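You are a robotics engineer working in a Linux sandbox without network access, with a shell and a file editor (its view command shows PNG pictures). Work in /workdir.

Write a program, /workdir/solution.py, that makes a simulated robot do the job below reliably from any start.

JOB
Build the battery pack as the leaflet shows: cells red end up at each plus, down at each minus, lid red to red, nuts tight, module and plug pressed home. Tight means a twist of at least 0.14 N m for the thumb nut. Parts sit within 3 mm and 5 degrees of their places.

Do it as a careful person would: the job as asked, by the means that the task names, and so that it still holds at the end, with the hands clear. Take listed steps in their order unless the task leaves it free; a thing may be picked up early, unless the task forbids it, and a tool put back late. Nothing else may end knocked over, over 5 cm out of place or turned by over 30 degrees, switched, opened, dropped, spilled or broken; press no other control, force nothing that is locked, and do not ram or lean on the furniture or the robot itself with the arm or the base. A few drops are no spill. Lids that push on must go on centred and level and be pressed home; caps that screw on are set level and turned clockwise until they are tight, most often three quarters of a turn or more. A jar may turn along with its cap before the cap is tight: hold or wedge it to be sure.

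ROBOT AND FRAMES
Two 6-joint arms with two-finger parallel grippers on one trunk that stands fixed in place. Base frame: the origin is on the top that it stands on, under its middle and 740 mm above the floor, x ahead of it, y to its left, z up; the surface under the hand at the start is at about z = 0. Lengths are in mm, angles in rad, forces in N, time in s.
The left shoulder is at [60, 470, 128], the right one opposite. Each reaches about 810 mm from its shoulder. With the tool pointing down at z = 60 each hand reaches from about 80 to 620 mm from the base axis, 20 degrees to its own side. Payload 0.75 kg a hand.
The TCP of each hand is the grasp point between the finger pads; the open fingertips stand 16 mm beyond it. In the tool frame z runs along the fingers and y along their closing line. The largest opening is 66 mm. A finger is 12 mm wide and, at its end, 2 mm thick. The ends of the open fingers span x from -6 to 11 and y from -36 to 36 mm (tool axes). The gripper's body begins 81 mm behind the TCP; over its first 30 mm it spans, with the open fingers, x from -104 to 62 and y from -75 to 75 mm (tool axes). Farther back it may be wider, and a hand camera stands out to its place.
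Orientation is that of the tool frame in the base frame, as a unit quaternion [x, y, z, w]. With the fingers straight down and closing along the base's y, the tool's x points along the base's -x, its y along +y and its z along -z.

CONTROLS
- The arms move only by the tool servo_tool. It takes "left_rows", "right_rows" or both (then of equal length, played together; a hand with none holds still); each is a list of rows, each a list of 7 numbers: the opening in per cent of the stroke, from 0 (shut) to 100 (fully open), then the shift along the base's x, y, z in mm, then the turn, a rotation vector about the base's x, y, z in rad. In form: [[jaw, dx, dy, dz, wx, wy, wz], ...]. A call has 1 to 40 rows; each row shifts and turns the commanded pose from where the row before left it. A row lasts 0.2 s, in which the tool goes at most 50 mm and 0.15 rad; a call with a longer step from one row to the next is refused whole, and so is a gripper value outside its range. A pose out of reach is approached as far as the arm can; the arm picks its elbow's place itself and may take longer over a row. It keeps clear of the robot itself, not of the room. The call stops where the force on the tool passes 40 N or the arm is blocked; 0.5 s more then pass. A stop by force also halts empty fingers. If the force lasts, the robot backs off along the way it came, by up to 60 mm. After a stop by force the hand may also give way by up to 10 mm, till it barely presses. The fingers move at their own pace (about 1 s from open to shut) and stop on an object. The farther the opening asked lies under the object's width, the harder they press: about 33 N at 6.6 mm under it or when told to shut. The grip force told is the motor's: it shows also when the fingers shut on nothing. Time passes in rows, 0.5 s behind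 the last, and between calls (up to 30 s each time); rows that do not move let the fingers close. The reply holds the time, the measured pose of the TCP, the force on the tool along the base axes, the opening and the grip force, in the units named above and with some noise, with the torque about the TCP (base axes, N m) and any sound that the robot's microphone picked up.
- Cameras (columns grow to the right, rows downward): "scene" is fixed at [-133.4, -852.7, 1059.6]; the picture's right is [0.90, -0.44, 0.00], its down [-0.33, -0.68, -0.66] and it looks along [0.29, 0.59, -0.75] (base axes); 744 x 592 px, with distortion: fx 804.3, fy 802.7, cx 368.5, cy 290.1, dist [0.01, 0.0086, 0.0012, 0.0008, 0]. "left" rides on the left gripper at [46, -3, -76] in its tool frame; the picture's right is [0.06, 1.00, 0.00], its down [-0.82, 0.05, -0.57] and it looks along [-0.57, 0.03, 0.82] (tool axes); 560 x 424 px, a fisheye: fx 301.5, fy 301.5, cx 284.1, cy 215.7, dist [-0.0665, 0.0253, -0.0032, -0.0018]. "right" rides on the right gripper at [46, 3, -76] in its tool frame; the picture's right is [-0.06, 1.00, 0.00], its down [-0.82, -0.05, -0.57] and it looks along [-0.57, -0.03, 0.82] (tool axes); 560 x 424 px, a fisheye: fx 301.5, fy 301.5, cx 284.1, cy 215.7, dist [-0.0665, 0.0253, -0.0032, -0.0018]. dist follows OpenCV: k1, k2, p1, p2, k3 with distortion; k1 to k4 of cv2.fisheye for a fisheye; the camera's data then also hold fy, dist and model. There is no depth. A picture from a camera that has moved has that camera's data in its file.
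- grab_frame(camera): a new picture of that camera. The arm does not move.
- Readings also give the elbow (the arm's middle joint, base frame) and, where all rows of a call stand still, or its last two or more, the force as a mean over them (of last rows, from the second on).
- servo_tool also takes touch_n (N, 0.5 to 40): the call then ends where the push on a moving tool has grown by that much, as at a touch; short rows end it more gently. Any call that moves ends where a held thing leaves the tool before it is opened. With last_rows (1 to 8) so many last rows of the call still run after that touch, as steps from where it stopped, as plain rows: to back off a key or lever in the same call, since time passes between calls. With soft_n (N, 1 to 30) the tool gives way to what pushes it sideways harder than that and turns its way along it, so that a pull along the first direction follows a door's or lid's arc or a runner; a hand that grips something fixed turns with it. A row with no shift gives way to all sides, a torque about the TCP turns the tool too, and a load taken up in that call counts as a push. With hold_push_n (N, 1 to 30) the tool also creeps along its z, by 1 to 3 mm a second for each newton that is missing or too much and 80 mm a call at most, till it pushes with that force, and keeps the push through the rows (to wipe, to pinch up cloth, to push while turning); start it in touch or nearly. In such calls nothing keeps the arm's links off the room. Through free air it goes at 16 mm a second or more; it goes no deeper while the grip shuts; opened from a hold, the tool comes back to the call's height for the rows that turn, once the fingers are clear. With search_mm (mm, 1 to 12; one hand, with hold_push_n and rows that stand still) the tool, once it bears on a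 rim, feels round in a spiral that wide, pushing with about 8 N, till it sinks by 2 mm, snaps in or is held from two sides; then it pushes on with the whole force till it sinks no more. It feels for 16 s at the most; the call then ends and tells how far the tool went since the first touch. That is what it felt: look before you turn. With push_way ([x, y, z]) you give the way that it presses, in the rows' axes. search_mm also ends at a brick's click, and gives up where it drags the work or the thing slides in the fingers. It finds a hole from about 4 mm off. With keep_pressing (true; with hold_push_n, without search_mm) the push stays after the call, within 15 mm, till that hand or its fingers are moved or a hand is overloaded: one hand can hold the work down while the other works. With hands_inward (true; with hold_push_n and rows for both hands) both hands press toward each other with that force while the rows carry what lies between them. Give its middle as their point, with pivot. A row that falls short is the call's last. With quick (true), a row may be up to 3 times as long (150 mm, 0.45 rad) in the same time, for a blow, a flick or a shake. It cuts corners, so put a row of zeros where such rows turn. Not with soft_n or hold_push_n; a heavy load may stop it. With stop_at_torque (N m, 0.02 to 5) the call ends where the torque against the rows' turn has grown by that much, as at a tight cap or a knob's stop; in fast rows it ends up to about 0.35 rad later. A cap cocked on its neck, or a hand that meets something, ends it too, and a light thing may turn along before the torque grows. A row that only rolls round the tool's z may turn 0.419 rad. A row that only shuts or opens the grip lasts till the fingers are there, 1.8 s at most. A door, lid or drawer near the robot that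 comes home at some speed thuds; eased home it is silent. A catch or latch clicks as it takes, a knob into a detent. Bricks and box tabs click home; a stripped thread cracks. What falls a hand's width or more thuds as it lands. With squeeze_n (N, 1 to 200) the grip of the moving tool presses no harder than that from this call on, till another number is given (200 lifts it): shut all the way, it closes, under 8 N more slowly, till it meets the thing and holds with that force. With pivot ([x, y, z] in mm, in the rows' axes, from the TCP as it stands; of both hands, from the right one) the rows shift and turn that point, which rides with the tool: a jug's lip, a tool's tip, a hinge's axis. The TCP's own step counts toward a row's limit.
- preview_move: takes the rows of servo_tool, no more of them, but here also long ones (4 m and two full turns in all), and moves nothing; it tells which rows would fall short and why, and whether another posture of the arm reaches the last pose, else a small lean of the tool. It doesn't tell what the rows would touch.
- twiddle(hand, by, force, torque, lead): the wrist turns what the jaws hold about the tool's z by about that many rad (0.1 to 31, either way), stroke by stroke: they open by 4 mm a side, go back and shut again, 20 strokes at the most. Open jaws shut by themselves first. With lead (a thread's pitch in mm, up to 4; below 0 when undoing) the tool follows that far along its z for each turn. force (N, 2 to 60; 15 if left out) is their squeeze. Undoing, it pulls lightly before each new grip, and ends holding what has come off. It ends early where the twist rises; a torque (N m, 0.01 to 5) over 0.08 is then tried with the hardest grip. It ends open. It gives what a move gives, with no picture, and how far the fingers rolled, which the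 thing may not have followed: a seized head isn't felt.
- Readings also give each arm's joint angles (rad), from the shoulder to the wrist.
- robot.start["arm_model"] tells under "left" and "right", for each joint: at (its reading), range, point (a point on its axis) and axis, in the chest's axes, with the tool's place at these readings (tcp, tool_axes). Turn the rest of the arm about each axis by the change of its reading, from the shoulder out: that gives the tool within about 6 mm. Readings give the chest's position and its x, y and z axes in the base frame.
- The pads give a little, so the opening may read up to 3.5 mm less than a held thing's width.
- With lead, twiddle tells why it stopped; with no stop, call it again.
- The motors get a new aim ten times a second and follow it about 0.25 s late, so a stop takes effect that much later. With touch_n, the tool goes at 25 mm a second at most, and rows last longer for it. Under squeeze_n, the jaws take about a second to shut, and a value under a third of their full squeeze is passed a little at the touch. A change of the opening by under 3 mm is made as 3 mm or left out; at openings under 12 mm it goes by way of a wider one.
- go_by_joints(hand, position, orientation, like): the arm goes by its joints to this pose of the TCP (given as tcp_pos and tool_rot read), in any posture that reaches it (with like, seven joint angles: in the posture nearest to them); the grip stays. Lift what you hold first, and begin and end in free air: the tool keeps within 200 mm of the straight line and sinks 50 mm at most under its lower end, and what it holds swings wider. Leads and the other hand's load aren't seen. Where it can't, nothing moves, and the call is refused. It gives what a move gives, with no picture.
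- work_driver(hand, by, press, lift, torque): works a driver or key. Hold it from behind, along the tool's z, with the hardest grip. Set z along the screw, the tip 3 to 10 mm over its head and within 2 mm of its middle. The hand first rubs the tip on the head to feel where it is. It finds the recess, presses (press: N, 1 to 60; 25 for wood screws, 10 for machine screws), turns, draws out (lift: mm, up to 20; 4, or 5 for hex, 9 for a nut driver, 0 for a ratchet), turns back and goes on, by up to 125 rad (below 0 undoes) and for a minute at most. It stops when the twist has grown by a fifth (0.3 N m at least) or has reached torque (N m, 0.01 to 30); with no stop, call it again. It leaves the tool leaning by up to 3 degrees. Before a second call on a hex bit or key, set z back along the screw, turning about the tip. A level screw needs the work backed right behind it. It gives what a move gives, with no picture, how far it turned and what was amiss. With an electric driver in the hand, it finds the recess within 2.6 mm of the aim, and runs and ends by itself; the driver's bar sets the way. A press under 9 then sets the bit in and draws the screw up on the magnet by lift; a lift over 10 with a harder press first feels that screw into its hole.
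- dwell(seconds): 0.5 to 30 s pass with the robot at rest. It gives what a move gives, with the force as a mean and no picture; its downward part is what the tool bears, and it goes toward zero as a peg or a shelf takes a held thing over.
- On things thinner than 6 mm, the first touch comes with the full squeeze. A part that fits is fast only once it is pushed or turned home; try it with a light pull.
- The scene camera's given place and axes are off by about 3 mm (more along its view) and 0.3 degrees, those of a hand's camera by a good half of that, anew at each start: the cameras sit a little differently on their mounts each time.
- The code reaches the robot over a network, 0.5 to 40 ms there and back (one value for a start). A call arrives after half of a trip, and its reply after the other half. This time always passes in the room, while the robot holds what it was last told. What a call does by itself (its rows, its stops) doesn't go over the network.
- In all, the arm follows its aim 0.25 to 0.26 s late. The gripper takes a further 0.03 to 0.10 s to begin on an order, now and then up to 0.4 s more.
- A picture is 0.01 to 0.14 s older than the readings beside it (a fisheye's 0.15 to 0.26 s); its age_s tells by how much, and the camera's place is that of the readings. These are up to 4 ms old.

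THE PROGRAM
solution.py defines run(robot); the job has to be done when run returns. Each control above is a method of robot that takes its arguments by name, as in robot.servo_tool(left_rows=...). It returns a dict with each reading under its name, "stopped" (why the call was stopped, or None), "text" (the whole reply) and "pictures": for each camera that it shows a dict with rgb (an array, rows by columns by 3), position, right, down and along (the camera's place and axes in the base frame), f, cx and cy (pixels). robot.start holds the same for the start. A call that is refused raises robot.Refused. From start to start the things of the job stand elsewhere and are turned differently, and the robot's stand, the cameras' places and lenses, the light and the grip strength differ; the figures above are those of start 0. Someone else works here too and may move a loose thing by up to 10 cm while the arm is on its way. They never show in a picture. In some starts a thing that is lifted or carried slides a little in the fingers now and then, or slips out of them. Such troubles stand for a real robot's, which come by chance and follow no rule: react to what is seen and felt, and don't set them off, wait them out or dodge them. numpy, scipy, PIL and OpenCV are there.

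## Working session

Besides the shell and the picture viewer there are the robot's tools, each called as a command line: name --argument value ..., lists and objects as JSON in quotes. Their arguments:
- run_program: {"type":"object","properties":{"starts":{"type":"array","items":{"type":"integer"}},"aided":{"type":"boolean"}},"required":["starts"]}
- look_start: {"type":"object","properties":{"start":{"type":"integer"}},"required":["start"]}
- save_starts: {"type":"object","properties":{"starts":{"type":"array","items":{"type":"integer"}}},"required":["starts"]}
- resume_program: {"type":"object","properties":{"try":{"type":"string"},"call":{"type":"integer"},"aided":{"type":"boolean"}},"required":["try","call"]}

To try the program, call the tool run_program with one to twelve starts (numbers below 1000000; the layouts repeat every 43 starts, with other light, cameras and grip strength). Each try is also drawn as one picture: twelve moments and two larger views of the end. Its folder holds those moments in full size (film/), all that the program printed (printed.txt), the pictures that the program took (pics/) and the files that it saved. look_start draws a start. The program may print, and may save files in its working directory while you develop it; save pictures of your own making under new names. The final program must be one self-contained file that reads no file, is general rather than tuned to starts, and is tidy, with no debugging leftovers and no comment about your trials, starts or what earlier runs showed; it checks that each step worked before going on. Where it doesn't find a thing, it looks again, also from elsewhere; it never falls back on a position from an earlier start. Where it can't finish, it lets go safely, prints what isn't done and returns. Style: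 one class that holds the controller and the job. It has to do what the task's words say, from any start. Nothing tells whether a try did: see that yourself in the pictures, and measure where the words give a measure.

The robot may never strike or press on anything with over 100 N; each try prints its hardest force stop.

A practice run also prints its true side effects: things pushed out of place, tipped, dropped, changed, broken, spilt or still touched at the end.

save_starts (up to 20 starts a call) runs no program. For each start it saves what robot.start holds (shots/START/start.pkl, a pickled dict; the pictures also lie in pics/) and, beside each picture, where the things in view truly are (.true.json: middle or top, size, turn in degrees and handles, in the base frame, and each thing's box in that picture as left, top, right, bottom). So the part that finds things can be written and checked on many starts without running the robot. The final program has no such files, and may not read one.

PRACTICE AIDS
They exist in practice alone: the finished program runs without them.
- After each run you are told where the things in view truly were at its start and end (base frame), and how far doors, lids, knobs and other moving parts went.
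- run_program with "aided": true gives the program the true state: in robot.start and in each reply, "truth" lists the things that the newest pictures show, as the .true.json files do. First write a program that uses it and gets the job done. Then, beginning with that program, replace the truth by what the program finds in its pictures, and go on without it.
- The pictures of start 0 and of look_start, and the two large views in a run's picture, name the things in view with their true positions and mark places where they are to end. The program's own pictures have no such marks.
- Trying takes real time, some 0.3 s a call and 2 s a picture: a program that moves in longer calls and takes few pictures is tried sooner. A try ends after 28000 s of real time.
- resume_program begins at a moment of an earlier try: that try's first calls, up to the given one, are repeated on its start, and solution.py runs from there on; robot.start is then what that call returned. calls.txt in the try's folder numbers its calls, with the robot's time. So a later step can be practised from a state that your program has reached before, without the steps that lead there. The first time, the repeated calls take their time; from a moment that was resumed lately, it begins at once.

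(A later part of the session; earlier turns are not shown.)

```bash
cd /workdir/dev; ls; wc -l src/*; cat build.sh; cat src/10_geometry* src/20_parts*
```

```text
a3.py
a6.py
a7.py
a8.py
a9.py
b1.py
b2.py
b3.py
b4.py
b5.py
b6.py
ba.py
ba6.pkl
base.py
build.sh
c1.py
c2.py
cal21.pkl
cal28.pkl
cal35.pkl
cal4.pkl
e1.py
e2.py
e3.py
e4.py
fake.py
hooks.py
kin.py
lib.py
m1.png
m2.png
m3.png
mont.py
pal.pkl
pal.py
plot.py
shapes.py
show.py
src
v0.py
v1.py
x1.py
x2.py
x3.py
  101 src/10_geometry.py
  108 src/20_parts.py
  254 src/30_vision.py
   83 src/40_arm.py
   35 src/45_grasps.py
  201 src/50_state.py
  110 src/55_motion.py
  104 src/60_plan.py
  996 total
#!/bin/bash
# build.sh experiment.py [resume-file]
cd /workdir/dev
cat src/*.py > lib.py
if [ "$1" = final ]; then cp lib.py ../solution.py; exit; fi
cat hooks.py >> lib.py
( cat lib.py; echo "RESUME='$2'"; cat $1 ) > ../solution.py
python -m py_compile ../solution.py
"""Builds the battery pack with two soft arms and their hand cameras.

The parts are found by colour and then followed by their edges. One Kalman filter holds the places of all parts and
the errors of both arms, so every picture also calibrates the arm that took it. Lengths are in mm, angles in rad.
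"""
from types import SimpleNamespace

import cv2
import numpy as np
from scipy.spatial.transform import Rotation

X, Y, Z = np.eye(3)


class Record(SimpleNamespace):
    """Named fields; two records are the same only if they are one."""
    __eq__, __ne__, __hash__ = object.__eq__, object.__ne__, object.__hash__


# ---------------------------------------------------------------- poses and lenses

def turn(vector):
    return cv2.Rodrigues(np.asarray(vector, float))[0]


def pose(position=(0, 0, 0), axes=np.eye(3)):
    result = np.eye(4)
    result[:3, :3], result[:3, 3] = axes, position
    return result


def spin(axis, angle):
    return pose(axes=turn(axis * angle))


def inverse(t):
    return pose(-t[:3, :3].T @ t[:3, 3], t[:3, :3].T)


def apply(t, points):
    return np.asarray(points, float) @ t[:3, :3].T + t[:3, 3]


def raised(t, height):
    result = t.copy()
    result[..., 2, 3] += height
    return result


def twist(v):
    return pose(v[:3], turn(v[3:]))


def untwist(t):
    return np.r_[t[:3, 3], Rotation.from_matrix(t[:3, :3]).as_rotvec()]


def adjoint(t):
    """Carries a small shift and turn from a frame into that frame's parent."""
    axes = t[:3, :3]
    return np.block([[axes, np.cross(t[:3, 3], axes.T).T], [np.zeros((3, 3)), axes]])


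def length(v):
    return np.linalg.norm(v, axis=-1)


def unit(v):
    return v / np.maximum(length(v), 1e-12)[..., None]


def lens_of(picture):
    return Record(f=np.array([picture["f"], picture.get("fy", picture["f"])]),
                  centre=np.array([picture["cx"], picture["cy"]]), k=np.asarray(picture["dist"], float))


def camera_pose(picture):
    axes = np.column_stack([picture[name] for name in ("right", "down", "along")])
    return pose(picture["position"], Rotation.from_matrix(axes).as_matrix())


def fisheye_gain(lens, angle):
    s = np.minimum(angle * angle, 1.96)
    return 1 + s * (lens.k[0] + s * (lens.k[1] + s * (lens.k[2] + s * lens.k[3])))


def project(lens, points):
    """Pixels of points given in the camera's frame."""
    radius = np.maximum(np.hypot(points[..., 0], points[..., 1]), 1e-9)
    angle = np.arctan2(radius, points[..., 2])
    return points[..., :2] * (angle * fisheye_gain(lens, angle) / radius)[..., None] * lens.f + lens.centre


def rays(lens, pixels):
    """Unit rays through pixels, in the camera's frame."""
    flat = (np.asarray(pixels, float) - lens.centre) / lens.f
    angle = radius = np.maximum(length(flat), 1e-9)
    for _ in range(5):
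        angle = radius / fisheye_gain(lens, angle)
    return np.concatenate([flat * (np.sin(angle) / radius)[..., None], np.cos(angle)[..., None]], -1)


# ---------------------------------------------------------------- the parts

TABLE, STEEL, BLACK, RED, WHITE, YELLOW, GREEN, TEAL, BRASS, ORANGE, BLUE, GREY, DARK, PIT, ANY = range(15)
SOCKETS = (np.arange(6) - 2.5) * 22.15
STUDS = (-79.1, 79.1)
STAND_HOLES = [(x, y) for x in (-38, 0, 38) for y in (-20, 20)]
CELL_FLOOR, BLOCK_TOP, STAND_TOP, POST_TOP, STUD_TOP = 5.1, 23.1, 20, 62.7, 91
CELL_HALF, SPACER_HEIGHT, LID_HEIGHT, HEADER_TOP = 32.5, 12, 10.3, 19
MODULE_X, PLUG_X = -22, 35.6


def box(colour, x, y, z):
    return [0, colour, *[(a + b) / 2 for a, b in (x, y, z)], *[abs(b - a) / 2 for a, b in (x, y, z)]]


def disc(colour, x, y, radius, z):
    return [1, colour, x, y, (z[0] + z[1]) / 2, radius, radius, abs(z[1] - z[0]) / 2]


def span(width, middle=0.0):
    return middle - width / 2, middle + width / 2


def paint(z, layer=1):
    return z + 0.02 * (layer - 1), z + 0.02 * layer


def make_shape(solids, step=1.25):
    """A part made of boxes and upright cylinders, with points along all its edges."""
    def along(half):
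        count = max(1, int(2 * half / step))
        return (2 * np.arange(count) + 1) / count - 1

    solids, rows = np.array(solids, float), []
    for i, (is_round, colour, *_, hx, hy, hz) in enumerate(solids):
        levels, heights = (1,) if hz < 0.1 else (1, -1), along(hz) if hz > 1 else ()
        if is_round:
            rows += [(i, 0, np.cos(a), np.sin(a), z, -np.sin(a), np.cos(a), 0)
                     for z in levels for a in np.pi * along(np.pi * hx)]
            rows += [(i, side, 0, 0, z, 0, 0, 1) for side in (1, -1) for z in heights]
        elif colour != ANY:
            for side in (1, -1):
                rows += [(i, 0, t, side, z, 1, 0, 0) for z in levels for t in along(hx)]
                rows += [(i, 0, side, t, z, 0, 1, 0) for z in levels for t in along(hy)]
                rows += [(i, 0, side, y, t, 0, 0, 1) for y in (1, -1) for t in heights]
    rows, centre, half = np.reshape(rows, (-1, 8)), solids[:, 2:5], solids[:, 5:8]
    low, high = (centre - half).min(0), (centre + half).max(0)
    return Record(round=solids[:, 0] > 0, colour=solids[:, 1].astype(int), centre=centre, half=half, step=step,
                  own=rows[:, 0].astype(int), side=rows[:, 1], at=rows[:, 2:5], tangent=rows[:, 5:8],
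                  low=low, high=high, middle=(low + high) / 2, radius=length(high - low) / 2)


def cradle_solids():
    solids = [box(STEEL, span(196), span(72), (0, CELL_FLOOR)),
              box(BLACK, span(137.3), span(30.4), (CELL_FLOOR, BLOCK_TOP)),
              box(RED, span(9.5, -93.35), span(60.8), paint(CELL_FLOOR))]
    for i, x in enumerate(SOCKETS):
        solids += [disc(PIT, x, 0, 10.4, paint(BLOCK_TOP)),
                   box(DARK if i % 2 else RED, span(16.3, x), span(16.2, -25.2), paint(CELL_FLOOR)),
                   box(WHITE, span(11, x), span(2.7, -25.2), paint(CELL_FLOOR, 2))]
        if i % 2 == 0:
            solids += [box(WHITE, span(2.7, x), span(11, -25.2), paint(CELL_FLOOR, 2))]
    for x in STUDS:
        solids += [disc(STEEL, x, 0, 5.1, (CELL_FLOOR, POST_TOP)), disc(STEEL, x, 0, 2.4, (POST_TOP, STUD_TOP))]
    return solids


def lid_solids():
    solids = [box(WHITE, span(174), span(30), (0, LID_HEIGHT)), box(GREEN, span(134.1), span(27.6), paint(LID_HEIGHT))]
    solids += [box(RED, (-87.02, -68.1), (7.4 * side, 15.02 * side), (0, LID_HEIGHT + 0.02)) for side in (1, -1)]
    solids += [disc(DARK, x, 0, 3.6, paint(LID_HEIGHT)) for x in STUDS]
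    for x, y, long, wide in ((MODULE_X, 8.5, 36.4, 9.4), (MODULE_X, -8.5, 24.5, 9.2), (PLUG_X, 0, 17.8, 11.7)):
        solids += [box(BLACK, span(long, x), span(wide, y), (LID_HEIGHT + 0.02, HEADER_TOP)),
                   box(PIT, span(long - 3, x), span(wide - 3, y), paint(HEADER_TOP))]
    return solids


SHAPES = {kind: make_shape(solids) for kind, solids in dict(
    cradle=cradle_solids(),
    stand=[box(GREY, span(116), span(80), (0, STAND_TOP))]
    + [disc(DARK, x, y, 9.9, paint(STAND_TOP)) for x, y in STAND_HOLES],
    cell=[disc(TEAL, 0, 0, 9, span(2 * CELL_HALF)), disc(RED, 0, 0, 9.03, (25.2, 30.8)),
          disc(RED, 0, 0, 8, paint(CELL_HALF)), disc(STEEL, 0, 0, 3.4, paint(CELL_HALF, 2)),
          disc(STEEL, 0, 0, 6.9, (-CELL_HALF - 0.25, -CELL_HALF))],
    spacer=[box(YELLOW, span(174), span(30), (0, SPACER_HEIGHT))]
    + [disc(ANY, x, 0, 10.2, paint(SPACER_HEIGHT)) for x in SOCKETS]
    + [disc(ANY, x, 0, 3.6, paint(SPACER_HEIGHT)) for x in STUDS],
    lid=lid_solids(),
    nut=[disc(BRASS, 0, 0, 10.1, (6.9, 16)), disc(BRASS, 0, 0, 6.7, (0, 6.9)), disc(PIT, 0, 0, 2.7, paint(16))],
    module=[box(BLUE, span(46), span(26), (8.1, 9.3)), box(STEEL, span(29.4, -5), span(12.5), (9.3, 18.2)),
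            box(BLACK, span(7.2, 16.2), span(5.1), (9.3, 10.5)), box(BLACK, span(32.4), span(4.5, 8.5), (0, 8.1)),
            box(BLACK, span(20.5), span(4.5, -8.5), (0, 8.1))],
    plug=[box(ORANGE, span(18.6), span(11.4), (8.1, 22.5)), box(ORANGE, span(14), span(7.1), (0, 8.1)),
          box(ANY, span(12), span(3), (22.5, 32))]).items()}


def gaps(shape, points):
    """Signed distance from points, given in the part's frame, to the part."""
    nearest = np.full(points.shape[:-1], np.inf)
    for is_round, centre, half in zip(shape.round, shape.centre, shape.half):
        if half[2] > 0.2:
            out = abs(points - centre) - half
            if is_round:
                out[..., 0], out[..., 1] = length(points[..., :2] - centre[:2]) - half[0], -np.inf
            nearest = np.minimum(nearest, length(np.maximum(out, 0)) + np.minimum(out.max(-1), 0))
    return nearest
```

```bash
cd /workdir/dev; cat src/30_vision*
```

```text
# ---------------------------------------------------------------- comparing parts with pictures

TABLE_RGB = np.array([78, 116, 165.0])
# Per colour, once the table is balanced to TABLE_RGB: log brightness, redness, blueness; their spreads; and the
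# correlation of redness with blueness.
PALETTE = np.array([
    [5.76, -0.090, 0.124, 0.20, 0.014, 0.014, -0.10],
    [5.92, -0.036, 0.046, 0.30, 0.015, 0.015, -0.17],
    [5.18, -0.033, 0.044, 0.26, 0.014, 0.014, 0.03],
    [5.62, 0.254, 0.021, 0.18, 0.066, 0.016, -0.43],
    [6.20, -0.025, 0.032, 0.24, 0.025, 0.015, -0.18],
    [5.86, 0.043, -0.202, 0.30, 0.018, 0.045, -0.62],
    [5.05, -0.214, -0.083, 0.25, 0.054, 0.033, 0.85],
    [5.47, -0.213, 0.041, 0.29, 0.070, 0.016, -0.15],
    [5.60, 0.030, -0.159, 0.20, 0.032, 0.040, -0.77],
    [5.66, 0.190, -0.092, 0.23, 0.048, 0.049, -0.85],
    [5.44, -0.115, 0.266, 0.21, 0.026, 0.047, -0.80],
    [5.94, -0.041, 0.043, 0.24, 0.014, 0.017, -0.23],
    [5.27, -0.034, 0.040, 0.27, 0.013, 0.014, 0.00],
    [4.23, -0.029, 0.041, 0.39, 0.016, 0.020, 0.10],
    [0, 0, 0, 1e3, 1e3, 1e3, 0]], np.float32)
# A finger in the tool's frame, y counted outward from the opening: its corners, and the edges that the camera sees.
FINGER_CORNERS = np.array([[9, 0, 16.4], [-1.5, 0, 16], [8.3, 3.4, 16], [-26.4, 6.9, -53], [-25, 9, -62], [0, 26, -75],
                           [19.5, 25, -38], [22.5, 23.5, -61], [27.5, 23.5, -58], [28.5, 23.7, -46], [28.3, 5, -47]])
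FINGER_EDGES = np.array([[[8.53, 3.82, 15], [17.44, 21.1, -28]], [[9, 0.06, 16.51], [0.7, -0.15, 16.09]],
                         [[-1.88, 0.05, 15], [-23.52, 6.07, -45]]])


def hit_solids(shape, eye, way):
    """Distance to the first solid on each ray, that solid's colour and the face that is met."""
    way = np.where(abs(way) < 1e-7, 1e-7, way)
    distance, solid, face = np.full(len(way), np.inf), np.zeros(len(way), int), np.zeros(len(way), int)
    a, b = (shape.low - eye) / way, (shape.high - eye) / way
    inside = np.flatnonzero(np.minimum(a, b).max(1).clip(0) <= np.maximum(a, b).min(1))
    if len(inside):
        way, offset, is_round = way[inside], shape.centre - eye, shape.round
        near, far = 0, np.inf
        for k in range(3):
            middle, half = offset[:, k] / way[:, k, None], shape.half[:, k] / abs(way[:, k, None])
            near, far = np.maximum(near, middle - half), np.minimum(far, middle + half)
        flat = (way[:, :2] ** 2).sum(1)[:, None]
        middle = way[:, :2] @ offset[is_round, :2].T / flat
        square = middle ** 2 - ((offset[is_round, :2] ** 2).sum(1) - shape.half[is_round, 0] ** 2) / flat
        half = np.where(square > 0, np.sqrt(abs(square)), -1)
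        near[:, is_round] = np.maximum(near[:, is_round], middle - half)
        near[:, is_round] += np.where(near[:, is_round] > middle + half, np.inf, 0)
        near[near > far] = np.inf
        solid[inside], distance[inside] = near.argmin(1), near.min(1)
        met = solid[inside]
        gap = abs(way * np.minimum(distance[inside], 1e5)[:, None] - offset[met]) - shape.half[met]
        face[inside] = np.where(is_round[met], 2 * (gap[:, 2] > -1e-4), gap.argmax(1))
    return distance, shape.colour[solid], face


def cast(scene, camera, way):
    """Distance, colour, face and number of the part that each ray (camera's frame) meets first; the table is -1."""
    way = way @ camera[:3, :3].T
    distance, colour = np.full(len(way), np.inf), np.where(way[:, 2] < -0.1, TABLE, ANY)
    face, number = np.zeros(len(way), int), np.full(len(way), -1)
    for i, (shape, where) in enumerate(scene):
        offset = apply(where, shape.middle) - camera[:3, 3]
        near = np.flatnonzero((way @ offset).clip(0) ** 2 >= offset @ offset - shape.radius ** 2)
        if len(near):
            met = hit_solids(shape, apply(inverse(where), camera[:3, 3]), way[near] @ where[:3, :3])
            first = met[0] < distance[near]
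            near = near[first]
            distance[near], colour[near], face[near], number[near] = *(a[first] for a in met), i
    return distance, colour, face, number


def on_finger(points, side, opening):
    return (points + [0, opening / 2, 0]) * [1, side, 1]


def finger_mask(lens, size, mount, opening):
    mask = np.zeros(size, np.uint8)
    for side in (1, -1):
        corners = apply(inverse(mount), on_finger(FINGER_CORNERS, side, opening))
        for piece in (corners[:8], corners[[4, 5, 7, 8, 9, 10]]):
            lines = np.concatenate([piece[:, None] * t + piece * (1 - t) for t in (0, 0.25, 0.5)]).reshape(-1, 3)
            cv2.fillConvexPoly(mask, cv2.convexHull(project(lens, lines).round().astype(np.int32)), 1)
    return cv2.dilate(mask, cv2.getStructuringElement(cv2.MORPH_ELLIPSE, (7, 7))) > 0


def make_view(picture, mount, opening):
    """A picture with its colours balanced on the table, and the part of it that the fingers leave free."""
    rgb, lens = picture["rgb"].astype(np.float32), lens_of(picture)
    y, x = np.indices(rgb.shape[:2])
    free = ~finger_mask(lens, x.shape, mount, opening) & (np.hypot(*(np.stack([x, y], -1) - lens.centre).T).T < 292)
    free[:3] = free[-3:] = free[:, :3] = free[:, -3:] = False
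    few = rgb[::4, ::4][free[::4, ::4]]
    red, green, blue = few.T
    table = few[(blue > 1.35 * red) & (green > 1.12 * red) & (blue > 1.15 * green) & (blue > 60)]
    gain = TABLE_RGB / np.median(table, axis=0) if len(table) > 100 else np.ones(3)
    return Record(rgb=cv2.GaussianBlur(rgb * gain.astype(np.float32), (0, 0), 0.6), lens=lens, free=free, camera=None)


def usable(view, pixel):
    height, width = view.free.shape
    x, y = pixel[..., 0].round().astype(int), pixel[..., 1].round().astype(int)
    return view.free[y.clip(0, height - 1), x.clip(0, width - 1)]


def sample(image, pixel):
    pixel = pixel.astype(np.float32)
    return cv2.remap(image, pixel[..., 0], pixel[..., 1], cv2.INTER_LINEAR, borderMode=cv2.BORDER_REPLICATE)


def features(rgb):
    total = rgb.sum(-1) + 24
    return np.stack([np.log(total), (rgb[..., 0] - rgb[..., 1]) / total, (rgb[..., 2] - rgb[..., 1]) / total], -1)


def likeness(feature, colour):
    """How like the given colours these pixels are, from 0 to 1."""
    known = PALETTE[colour]
    bright, red, blue = np.moveaxis((feature - known[..., :3]) / known[..., 3:6], -1, 0)
    link = known[..., 6]
    return 1 / (1 + ((bright ** 2 + red ** 2 + (blue - link * red) ** 2 / (1 - link ** 2)) / 12) ** 2)


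def normals(lens, seen, tangent):
    along = project(lens, seen + 0.1 * tangent) - project(lens, seen)
    return along[:, ::-1] * [1, -1]


def visible_edges(view, scene, number):
    """Points on one part's visible edges: their places in the part, their normals and the colours on both sides."""
    shape, where = scene[number]
    to_camera = inverse(view.camera) @ where
    eye = inverse(to_camera)[:3, 3]
    skip = max(1, int(3 * length(eye) / view.lens.f[0] / shape.step))
    own, side, at, tangent = (a[::skip].copy() for a in (shape.own, shape.side, shape.at, shape.tangent))
    flank = side != 0
    out = eye[:2] - shape.centre[own[flank], :2]
    angle = np.arctan2(out[:, 1], out[:, 0]) + side[flank] * np.arccos(
        np.minimum(shape.half[own[flank], 0] / np.maximum(length(out), 1e-6), 1))
    at[flank, 0], at[flank, 1] = np.cos(angle), np.sin(angle)
    point = shape.centre[own] + shape.half[own] * at
    seen = apply(to_camera, point)
    pixel, depth = project(view.lens, seen), length(seen)
    normal = normals(view.lens, seen, tangent @ to_camera[:3, :3].T)
    keep = np.flatnonzero(usable(view, pixel) & (length(normal) * depth > 0.01 * view.lens.f[0]))
    keep = keep[cast(scene, view.camera, unit(seen[keep]))[0] > depth[keep] - 0.3]
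    normal = unit(normal[keep])
    beside = pixel[keep] + np.array([-2.4, -0.4, 0.4, 2.4])[:, None, None] * normal
    _, colour, face, _ = (a.reshape(4, -1) for a in cast(scene, view.camera, rays(view.lens, beside.reshape(-1, 2))))
    look = np.where(colour[1] == colour[2], colour * 3 + face, colour)
    clean = (look[0] == look[1]) & (look[2] == look[3]) & (look[1] != look[2])
    edges = Record(point=point[keep[clean]], normal=normal[clean], colours=colour[1:3, clean].T)
    return place_edges(view, edges, where)


def place_edges(view, edges, where):
    """Sets the edges' pixels, and their slope: how far they move along their normals as the part shifts and turns."""
    to_camera = inverse(view.camera) @ where
    seen = apply(to_camera, edges.point)
    edges.pixel = project(view.lens, seen)
    moved = project(view.lens, seen + 0.01 * to_camera[:3, :3].T[:, None])
    shift = 100 * ((moved - edges.pixel) * edges.normal).sum(2).T
    edges.slope = np.hstack([shift, np.cross(edges.point, shift)])
    return edges


def edge_scores(view, edges, reach):
    """How much each place along each normal, in half pixels, looks like that edge; the steepness and contrast there."""
    offsets = np.arange(-2 * reach - 5, 2 * reach + 6) / 2
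    pixel = edges.pixel[:, None] + offsets[:, None] * edges.normal[:, None]
    along = edges.normal[:, None, ::-1] * [1, -1]
    line = sum(sample(view.rgb, pixel + k * along) for k in (-1, 0, 1)) / 3
    light = line ** 2 / 128
    steep, contrast = length(light[:, 6:-4] - light[:, 4:-6]), length(line[:, 10:] - line[:, :-10])
    feature = features(line)
    like = likeness(feature[:, :-10], edges.colours[:, :1]) * likeness(feature[:, 10:], edges.colours[:, 1:])
    peak = steep / (cv2.dilate(steep, np.ones((1, 11))) + 1e-3)
    score = like * contrast ** 2 / (contrast ** 2 + 18 ** 2) * peak ** 2 * usable(view, pixel[:, 5:-5])
    return score.astype(np.float32), steep, contrast


def nearest_edges(view, edges, reach):
    """The best edge near each point: its offset along the normal, and its weight."""
    score, steep, contrast = edge_scores(view, edges, reach + 2)
    offsets = np.arange(score.shape[1]) / 2 - reach - 2
    score[:, :2] = score[:, -2:] = 0
    score[:, 2:-2] *= (steep[:, 2:-2] >= steep[:, 1:-3]) & (steep[:, 2:-2] > steep[:, 3:-1])
    rows = np.arange(len(score))
    best = (score * np.exp(-0.5 * (offsets / (0.8 * reach)) ** 2)).argmax(1).clip(2, len(offsets) - 3)
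    a, b, c = (steep[rows, best + k] for k in (-2, 0, 2))
    fine = (0.5 * (a - c) / np.minimum(a - 2 * b + c, -1e-3)).clip(-0.6, 0.6)
    return offsets[best] + fine, score[rows, best] * np.minimum(contrast[rows, best] / 60, 1)


def search_edges(view, edges, effect, random):
    """The mix of the given unit changes that brings most edges onto their like in the picture (cross-entropy)."""
    reach = int(np.clip(3 * np.percentile(length(effect), 70) + 2, 4, 45))
    score, size = edge_scores(view, edges, reach)[0], effect.shape[1]
    mean, root = np.zeros(size), 1.3 * np.eye(size)
    for blur in (reach / 3, reach / 5, reach / 8, reach / 12, 1.5, 1):
        blurred = np.pad(cv2.GaussianBlur(score, (0, 1), max(blur, 1)), ((0, 0), (1, 1)))
        tries = mean + random.standard_normal((200 * size, size)) @ root.T
        columns = (2 * (tries @ effect.T + reach) + 1.5).astype(int).clip(0, blurred.shape[1] - 1)
        total = blurred[np.arange(len(score)), columns].sum(1) * np.exp(-0.01 * (tries ** 2).sum(1))
        best = tries[np.argsort(-total)[:10 * size]]
        mean, root = best.mean(0), np.linalg.cholesky(1.5 * np.atleast_2d(np.cov(best.T)) + 1e-4 * np.eye(size))
    return mean


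def agreement(view, scene, number):
    """How well the picture's colours fit one part's visible surface, from 0 to 1, and that surface's pixels."""
    shape, where = scene[number]
    corners = np.stack(np.meshgrid(*np.linspace(shape.low, shape.high, 3).T), -1).reshape(-1, 3)
    outline = project(view.lens, apply(inverse(view.camera) @ where, corners)).clip(0, view.free.shape[::-1])
    low, high = outline.min(0), outline.max(0)
    step = max(1.0, np.sqrt(np.prod(high - low) / 1500))
    pixel = np.mgrid[low[0]:high[0]:step, low[1]:high[1]:step].reshape(2, -1).T
    pixel = pixel[usable(view, pixel)]
    _, colour, _, met = cast(scene, view.camera, rays(view.lens, pixel))
    own = (met == number) & (colour != ANY)
    if not own.any():
        return 0.0, 0.0
    like = likeness(features(sample(view.rgb, pixel[own][None])[0]), colour[own])
    return float(like.mean()), own.sum() * step ** 2


def measure_mount(view, mount, opening):
    """The camera's true place on the tool, from the outlines of the open fingers."""
    counts, spread, change = (30, 12, 30), np.array([1.5, 1.5, 3, 0.003, 0.003, 0.003]), np.zeros(6)
    line = np.concatenate([np.linspace(a, b, n) for (a, b), n in zip(FINGER_EDGES, counts)])
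    tangent = np.repeat(unit(FINGER_EDGES[:, 1] - FINGER_EDGES[:, 0]), counts, 0)
    point = np.concatenate([on_finger(line, side, opening) for side in (1, -1)])
    inner = np.concatenate([on_finger(0 * line + [4, 5, 0], side, opening) for side in (1, -1)])
    tangent, rows = np.concatenate([tangent, tangent * [1, -1, 1]]), np.arange(len(point))
    for reach in (20, 14, 8, 5, 3, 3):
        to_camera = inverse(mount @ twist(change))
        seen = apply(to_camera, point)
        pixel, normal = project(view.lens, seen), unit(normals(view.lens, seen, tangent @ to_camera[:3, :3].T))
        normal *= np.sign(((pixel - project(view.lens, apply(to_camera, inner))) * normal).sum(1))[:, None]
        offsets = np.arange(-2 * reach - 4, 2 * reach + 5) / 2
        grey = sample(view.rgb, pixel[:, None] + offsets[:, None] * normal[:, None]).mean(2)
        steep = (grey[:, 2:] ** 2 - grey[:, :-2] ** 2) / 128
        best = ((grey[:, 6:-2] + 8) / (grey[:, 2:-6] + 8)).argmax(1) + 3
        for _ in range(2):
            best = (best + np.argmax([steep[rows, best + k] for k in (-1, 0, 1)], 0) - 1).clip(2, steep.shape[1] - 3)
        a, b, c = (steep[rows, best + k] for k in (-2, 0, 2))
        found = offsets[best + 1] + (0.5 * (a - c) / np.minimum(a - 2 * b + c, -1e-3)).clip(-0.6, 0.6)
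        shift = 100 * ((project(view.lens, seen + 0.01 * np.eye(3)[:, None]) - pixel) * normal).sum(2).T
        slope, step = -np.hstack([shift, np.cross(seen, shift)]), np.zeros(6)
        for scale in (reach / 2, reach / 4, reach / 6):
            weighted = slope.T * (np.clip(b / 25, 0, 1) / (1 + ((found - slope @ step) / scale) ** 2))
            step = np.linalg.solve(weighted @ slope + np.diag(spread ** -2), weighted @ found - change / spread ** 2)
        change += step
    return mount @ twist(change)
```

```bash
cd /workdir/dev; cat src/40_arm* src/45_grasps* src/50_state*
```

```text
# ---------------------------------------------------------------- the arms

SHOULDERS = dict(left=np.array([60, 470, 128.1]), right=np.array([60, -470, 128.1]))
JOINT_AXES = (Z, Y, Y, Z, Y, Z)
LINKS = np.array([[0, 0, 0], [59.55, 0, 300], [0, 0, 200], [0, 0, 100], [0, 0, 104.7], [0, 0, 95]])
UPPER_ARM, FOREARM, HAND = length(LINKS[1]), 300.0, 199.7
ELBOW_OFFSET = np.arctan2(LINKS[1, 0], LINKS[1, 2])
JOINT_LOW, JOINT_HIGH = np.array([[-2.7, -1.5, 0.52, -1.9, 0.3, -2.98], [2.7, 1.17, 2.9, 1.9, 2.14, 2.98]])
FRICTION = np.array([6, 7.5, 7.5, 2.5, 2, 5]) * 1e-3
MASSES = [(1, (20, 0, 190), 0.8), (2, (0, 0, 180), 1.2), (5, (0, 0, -20), 0.9)]
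SOFTNESS = np.array([0, 15, 20, 0, 0, 0]) * 1e-6
STROKE = 66.1


def chain(joints):
    """The frames of the six joints and of the tool, from the shoulder."""
    frames, end = [], np.eye(4)
    for axis, angle, link in zip(JOINT_AXES, joints, LINKS):
        frames.append(end @ spin(axis, angle))
        end = frames[-1] @ pose(link)
    return frames + [end]


def solve_joints(tools):
    """Joint angles, elbow up, for tool poses given from the shoulder; out of reach the elbow comes out straight."""
    axes = tools[..., :3, :3]
    wrist = tools[..., :3, 3] - HAND * axes[..., 2]
    swing, out = np.arctan2(wrist[..., 1], wrist[..., 0]), length(wrist[..., :2])
    bend = np.arccos(((length(wrist) ** 2 - UPPER_ARM ** 2 - FOREARM ** 2) / (2 * UPPER_ARM * FOREARM)).clip(-1, 1))
    lean = np.arctan2(out, wrist[..., 2]) - np.arctan2(FOREARM * np.sin(bend), UPPER_ARM + FOREARM * np.cos(bend))
    forearm = Rotation.from_euler("ZY", np.stack([swing, lean + bend], -1).reshape(-1, 2)).as_matrix()
    rest = np.swapaxes(forearm.reshape(axes.shape), -1, -2) @ axes
    return np.stack([swing, lean - ELBOW_OFFSET, bend + ELBOW_OFFSET, np.arctan2(rest[..., 1, 2], rest[..., 0, 2]),
                     np.arccos(rest[..., 2, 2].clip(-1, 1)), np.arctan2(rest[..., 2, 1], -rest[..., 2, 0])], -1)


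def droop(joints):
    """How far each joint must be led against the arm's weight."""
    frames = chain(joints)
    masses = [(apply(frames[i], place), mass) for i, place, mass in MASSES]
    return SOFTNESS * [sum(mass * np.cross(at - frames[j][:3, 3], Z) for at, mass in masses[max(0, min(j - 1, 2)):])
                       @ frames[j][:3, :3] @ JOINT_AXES[j] for j in range(6)]


def finger_balls():
    balls = []
    for z in (14.5, 12, 9, 5.5, 1.5, -3, -8.5, -15, -23, -32, -43, -56):
        back, front = -0.36 * (16 - z), 9.7 + 0.21 * (16 - z)
        inner, outer = 0.1 * (16 - z), min(2.7 + 0.4 * (16 - z), 28)
        radius = (outer - inner) / 2
        balls += [(x, inner + radius, z, radius) for x in np.linspace(back + radius * 0.8, front - radius * 0.8, 4)]
    return np.array(balls)


FINGER_BALLS = finger_balls()
BODY_BALLS = np.array([(x, y, -97, 22) for x in (-20, 10, 40) for y in (-54, -27, 0, 27, 54)]
                      + [(x, y, z, 24) for x, z in ((-50, -110), (-82, -105), (-85, -135)) for y in (-12, 12)]
                      + [(0, 0, z, 45) for z in (-130, -165, -200, -215)], float)


def hand_balls(opening):
    """Balls that fill the gripper, in the tool's frame: x, y, z and radius."""
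    finger = FINGER_BALLS + [0, opening / 2, 0, 0]
    return np.concatenate([finger, finger * [1, -1, 1, 1], BODY_BALLS])


def part_balls(shape):
    """Balls that roughly fill a part."""
    size = shape.high - shape.low
    radius = size.min() / 2
    lines = [np.linspace(low + radius, high - radius, 1 + int(np.ceil((high - low) / radius - 2.1)))
             for low, high in zip(shape.low, shape.high)]
    centres = np.stack(np.meshgrid(*lines), -1).reshape(-1, 3)
    return np.c_[centres, np.full(len(centres), radius)]


TRUNK = [(make_shape([disc(ANY, 0, 0, 49, (0, 45)), disc(ANY, 0, 0, 42, (45, 105))]), np.eye(4)),
         (make_shape([disc(ANY, 0, 0, 28, (0, 560))]), pose((0, 0, 85), turn(-0.38 * Y)))]
TRUNK += [(make_shape([disc(ANY, 0, 0, 115, (0, 14)), disc(ANY, 0, 0, 75, (14, 170)),
                       box(ANY, (-215, 0), span(110), (0, 55))]), pose(shoulder * [1, 1, 0]))
          for shoulder in SHOULDERS.values()]
PARKED = np.array([0, -0.35, 1.9, 0, 1.59, 0])


# ---------------------------------------------------------------- grasps

def make_grasp(centre, approach, closing, width, depth, cost, ahead=4.0):
    """The tool's pose in a part's frame that has the part's centre of grip so far ahead of and beyond the TCP."""
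    axes = np.column_stack([np.cross(closing, approach), closing, approach])
    return Record(tool=pose(centre - axes @ (ahead, 0, depth), axes), width=width, cost=cost)


def leaning(closing, degrees):
    return turn(np.radians(degrees) * closing) @ -Z


def fan(centre, closings, width, depth, leans, cost=0.0):
    """Grasps that lean from straight down by these angles about the closing line."""
    return [make_grasp(np.array(centre), leaning(closing, lean), closing, width, depth,
                       cost + 0.3 * (min(abs(lean), 180 - abs(lean)) / 45) ** 2) for closing in closings for lean in leans]


def flipped(grasps):
    return [Record(tool=spin(Y, np.pi) @ grasp.tool, width=grasp.width, cost=grasp.cost) for grasp in grasps]


CELL_GRASPS = fan((0, 0, 18), [Y], 18, 3, (0, 12, -12, 24, -24, 36, -36)) + fan((0, 0, 19), [Y], 18, 11, (35, -35, 45, -45, 55, -55), 0.5)
GRASPS = dict(
    cell=CELL_GRASPS + flipped(CELL_GRASPS),
    spacer=fan((0, 0, 6.5), [Y, -Y], 30, 11, (0, 10, -10, 20, -20)),
    lid=fan((8, 0, 6.5), [Y, -Y], 30, 11, (0, 10, -10, 20, -20)),
    nut=[make_grasp(11.5 * Z, -Z, Y, 20.2, 6, 0, 0)],
    module=fan((-5, 0, 14.5), [Y, -Y], 12.5, 12, (0, 10, -10, 20, -20)),
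    plug=fan((0, 0, 15.5), [X, -X], 18.6, 13.5, (0, 35, -35, 45, -45, 55, -55)))
# The turns after which a part is as before.
EQUALS = {kind: np.array([spin(Z, 2 * np.pi * i / count) for i in range(count)])
          for kind, count in dict(cell=24, nut=24, spacer=2, plug=2, lid=1, module=1).items()}


# ---------------------------------------------------------------- the controller and the job

KINDS = ["cradle", "stand", *["cell"] * 6, "spacer", "lid", "nut", "nut", "module", "plug"]
# Spread of an arm's errors: joint offsets, shift and turn of its foot, and what is left at the tool in any posture.
ARM_SPREAD = np.array([0.02, 0.008, 0.008, 0.05, 0.025, 0.03, 4, 4, 3, 0.007, 0.007, 0.003,
                       0.5, 0.5, 0.5, 0.004, 0.004, 0.002])


class Setback(Exception):
    """A step did not go as meant; the job takes stock and tries again."""


class PackBuilder:
    def __init__(self, robot):
        self.robot, self.random = robot, np.random.default_rng(0)
        self.hands = [self.make_hand(name, slice(18 * i, 18 * i + 18)) for i, name in enumerate(SHOULDERS)]
        self.parts = [Record(kind=kind, shape=SHAPES[kind], slot=slice(36 + 6 * i, 42 + 6 * i), parent=None, local=None,
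                             seat=None, match=0.0) for i, kind in enumerate(KINDS)]
        self.cradle, self.stand = self.parts[:2]
        self.covariance = np.diag(np.r_[ARM_SPREAD, ARM_SPREAD, np.zeros(6 * len(KINDS))] ** 2)
        self.fixtures = list(TRUNK)

    def make_hand(self, name, slot):
        start, shoulder = self.robot.start, SHOULDERS[name]
        picture, opening = start["pictures"][name], start[name + "_grip_width"]
        tool = pose(start[name + "_tcp_pos"], Rotation.from_quat(start[name + "_tool_rot"]).as_matrix())
        joints, given = solve_joints(pose(-shoulder) @ tool), inverse(tool) @ camera_pose(picture)
        return Record(name=name, shoulder=shoulder, slot=slot, error=np.zeros(18), given_mount=given,
                      mount=measure_mount(make_view(picture, given, opening), given, opening), joints=joints,
                      command=joints, lag=np.c_[np.zeros(6), FRICTION], opening=opening, jaw=100.0, held=None,
                      way=np.zeros(6), in_step=False, angles=start[name + "_joint angles"],
                      lag_doubt=np.tile(np.diag([0.005, 0.002]) ** 2, (6, 1, 1)))

    # ------------------------------------------------------------ where things are

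    def known(self, kind=None):
        return [part for part in self.parts if part.local is not None and kind in (None, part.kind)]

    @staticmethod
    def foot(hand):
        return pose(hand.shoulder, np.eye(3)) @ twist(hand.error[6:12])

    def tool_at(self, hand, joints):
        """Where the tool truly is at these readings of the joints."""
        return self.foot(hand) @ chain(joints + hand.error[:6])[-1] @ twist(hand.error[12:])

    def joints_for(self, hand, tools):
        return solve_joints(inverse(self.foot(hand)) @ tools @ inverse(twist(hand.error[12:]))) - hand.error[:6]

    def where(self, thing):
        if thing in self.hands:
            return self.tool_at(thing, thing.joints)
        return np.eye(4) if thing is None else self.where(thing.parent) @ thing.local

    def motion(self, thing):
        """How each entry of the filter's state shifts and turns a hand or a part, in the base frame."""
        if thing is None:
            return np.zeros((6, len(self.covariance)))
        if thing in self.hands:
            result, foot = self.motion(None), self.foot(thing)
            axes = [adjoint(foot @ frame)[:, 3:] @ axis for frame, axis in zip(chain(thing.joints), JOINT_AXES)]
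            result[:, thing.slot] = np.column_stack([*axes, adjoint(foot), adjoint(self.where(thing))])
        else:
            result = self.motion(thing.parent)
            result[:, thing.slot] = adjoint(self.where(thing))
        return result

    def link(self, hand, part):
        """How each entry of the state moves a part against a hand's camera, in the part's frame."""
        return adjoint(inverse(self.where(part))) @ (self.motion(part) - self.motion(hand))

    def loosen(self, part, shift, yaw, rise=0.0, tilt=0.0):
        """Allows that a part has moved by about so much: along the table, about the upright, up, and out of level."""
        axes = np.kron(np.eye(2), self.where(part)[:3, :3])
        spread = axes.T @ np.diag([shift, shift, rise, tilt, tilt, yaw]) ** 2 @ axes
        if part.kind in ("cell", "nut"):
            spread[5] = spread[:, 5] = 0
        self.covariance[part.slot, part.slot] += spread

    def assign(self, part, parent, where, spread, seat=None):
        """Takes a part to be at this pose, on or in the parent (the table is None), whatever was known before."""
        part.local, part.parent, part.seat = inverse(self.where(parent)) @ where, parent, seat
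        self.covariance[part.slot] = self.covariance[:, part.slot] = 0
        self.loosen(part, *spread)

    def set_joints(self, hand, joints):
        """Takes new readings; what is left of the arm's error fades as its posture changes."""
        keep, rest = np.exp(-length(joints - hand.joints) / 0.7), slice(hand.slot.start + 12, hand.slot.stop)
        self.covariance[rest] *= keep
        self.covariance[:, rest] *= keep
        self.covariance[rest, rest] += np.diag((1 - keep ** 2) * ARM_SPREAD[12:] ** 2)
        hand.error[12:] *= keep
        hand.joints = joints

    def scene(self):
        return [(part.shape, self.where(part)) for part in self.known()] + self.fixtures

    # ------------------------------------------------------------ looking

    def picture(self, hand):
        picture = self.robot.grab_frame(camera=hand.name)["pictures"][hand.name]
        self.set_joints(hand, solve_joints(pose(-hand.shoulder) @ camera_pose(picture) @ inverse(hand.given_mount)))
        view = make_view(picture, hand.mount, hand.opening)
        view.hand, view.camera = hand, self.where(hand) @ hand.mount
        return view

    def look(self, hand):
        view = self.picture(hand)
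        for part in self.known():
            self.loosen(part, 0.05, 0.0005)
        self.refine(view)
        return view

    def edges_in(self, view, parts):
        scene, known = self.scene(), self.known()
        edges = {part: visible_edges(view, scene, known.index(part)) for part in parts}
        return {part: found for part, found in edges.items() if len(found.point) >= 8}

    def refine(self, view, parts=None):
        """Fits arm and parts to a picture, and notes for each part what share of its edges was found there."""
        hand, known = view.hand, self.known()
        errors, locals_ = [other.error.copy() for other in self.hands], [part.local for part in known]

        def change_by(change):
            for other, error in zip(self.hands, errors):
                other.error = error + change[other.slot]
            for part, local in zip(known, locals_):
                part.local = local @ twist(change[part.slot])
            view.camera = self.where(hand) @ hand.mount

        view.camera = self.where(hand) @ hand.mount
        for part in parts or known:
            part.match = 0.0
        parts = [part for part in parts or known if length(self.where(part)[:3, 3] - view.camera[:3, 3]) < 480]
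        change, (values, vectors) = np.zeros(len(self.covariance)), np.linalg.eigh(self.covariance)
        root = vectors * np.sqrt(values.clip(0))
        edges = self.edges_in(view, parts)
        for group in [parts, *[[part] for part in parts]]:
            for scale in (1.0, 0.3):
                step, rest = self.search(view, {part: edges[part] for part in group if part in edges}, scale * root)
                if step is None:
                    break
                change += step
                change_by(change)
                edges = {part: found for part, found in edges.items() if part not in group}
                edges.update(self.edges_in(view, group))
                searched = rest / scale
            if group is parts and (step is not None or scale < 1):
                root = searched
        covariance = self.covariance
        for reach in (4, 2, 2):
            change, covariance = self.settle(view, edges, change, reach)
            change_by(change)
            if reach == 4:
                edges = self.edges_in(view, parts)
            else:
                edges = {part: found for part, found in edges.items() if part.match > 0.25}
        self.covariance = (covariance + covariance.T) / 2

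    def search(self, view, edges, root):
        """A wide search along the changes that move these edges most; gives the change and the spread that is left."""
        if not edges:
            return None, root
        for part, found in edges.items():
            place_edges(view, found, self.where(part))
        effect = np.concatenate([found.slope @ self.link(view.hand, part) for part, found in edges.items()]) @ root
        few = slice(None, None, 1 + len(effect) // 400)
        ways, sizes, mixes = np.linalg.svd(effect[few], full_matrices=False)
        count = min(6, (sizes > 0.7 * np.sqrt(len(ways))).sum())
        if not count:
            return None, root
        joined = Record(**{name: np.concatenate([getattr(found, name) for found in edges.values()])[few]
                           for name in ("pixel", "normal", "colours")})
        basis = root @ mixes[:count].T
        mix = search_edges(view, joined, ways[:, :count] * sizes[:count], self.random)
        return basis @ mix, root - basis @ mixes[:count]

    def settle(self, view, edges, change, reach):
        """One robust update of the filter from the edges nearest to where they are expected."""
        measures = [(part, place_edges(view, found, self.where(part)).slope, self.link(view.hand, part),
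                     *nearest_edges(view, found, reach)) for part, found in edges.items()]
        step, size = np.zeros(len(change)), len(change)
        for scale in (reach / 2, reach / 3, reach / 4):
            information, pull = np.zeros((size, size)), np.zeros(size)
            for part, slope, link, offset, weight in measures:
                miss = offset - slope @ (link @ step)
                part.match = np.mean((abs(miss) < 1) & (weight > 0.1))
                weighted = slope.T * (2 * weight / (1 + (miss / scale) ** 2))
                flaw = 0.05 + 0.0008 * length(self.where(part)[:3, 3] - view.camera[:3, 3])
                flaws = np.repeat([flaw, flaw / part.shape.radius], 3) ** 2
                weighted = link.T @ np.linalg.solve(np.eye(6) + weighted @ slope * flaws, weighted)
                information, pull = information + weighted @ slope @ link, pull + weighted @ offset
            covariance = np.linalg.solve(np.eye(size) + self.covariance @ information, self.covariance)
            step = covariance @ (pull + information @ change) - change
        return change + step, covariance

    def fits(self, view, part):
        return agreement(view, self.scene(), self.known().index(part))[0]
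```

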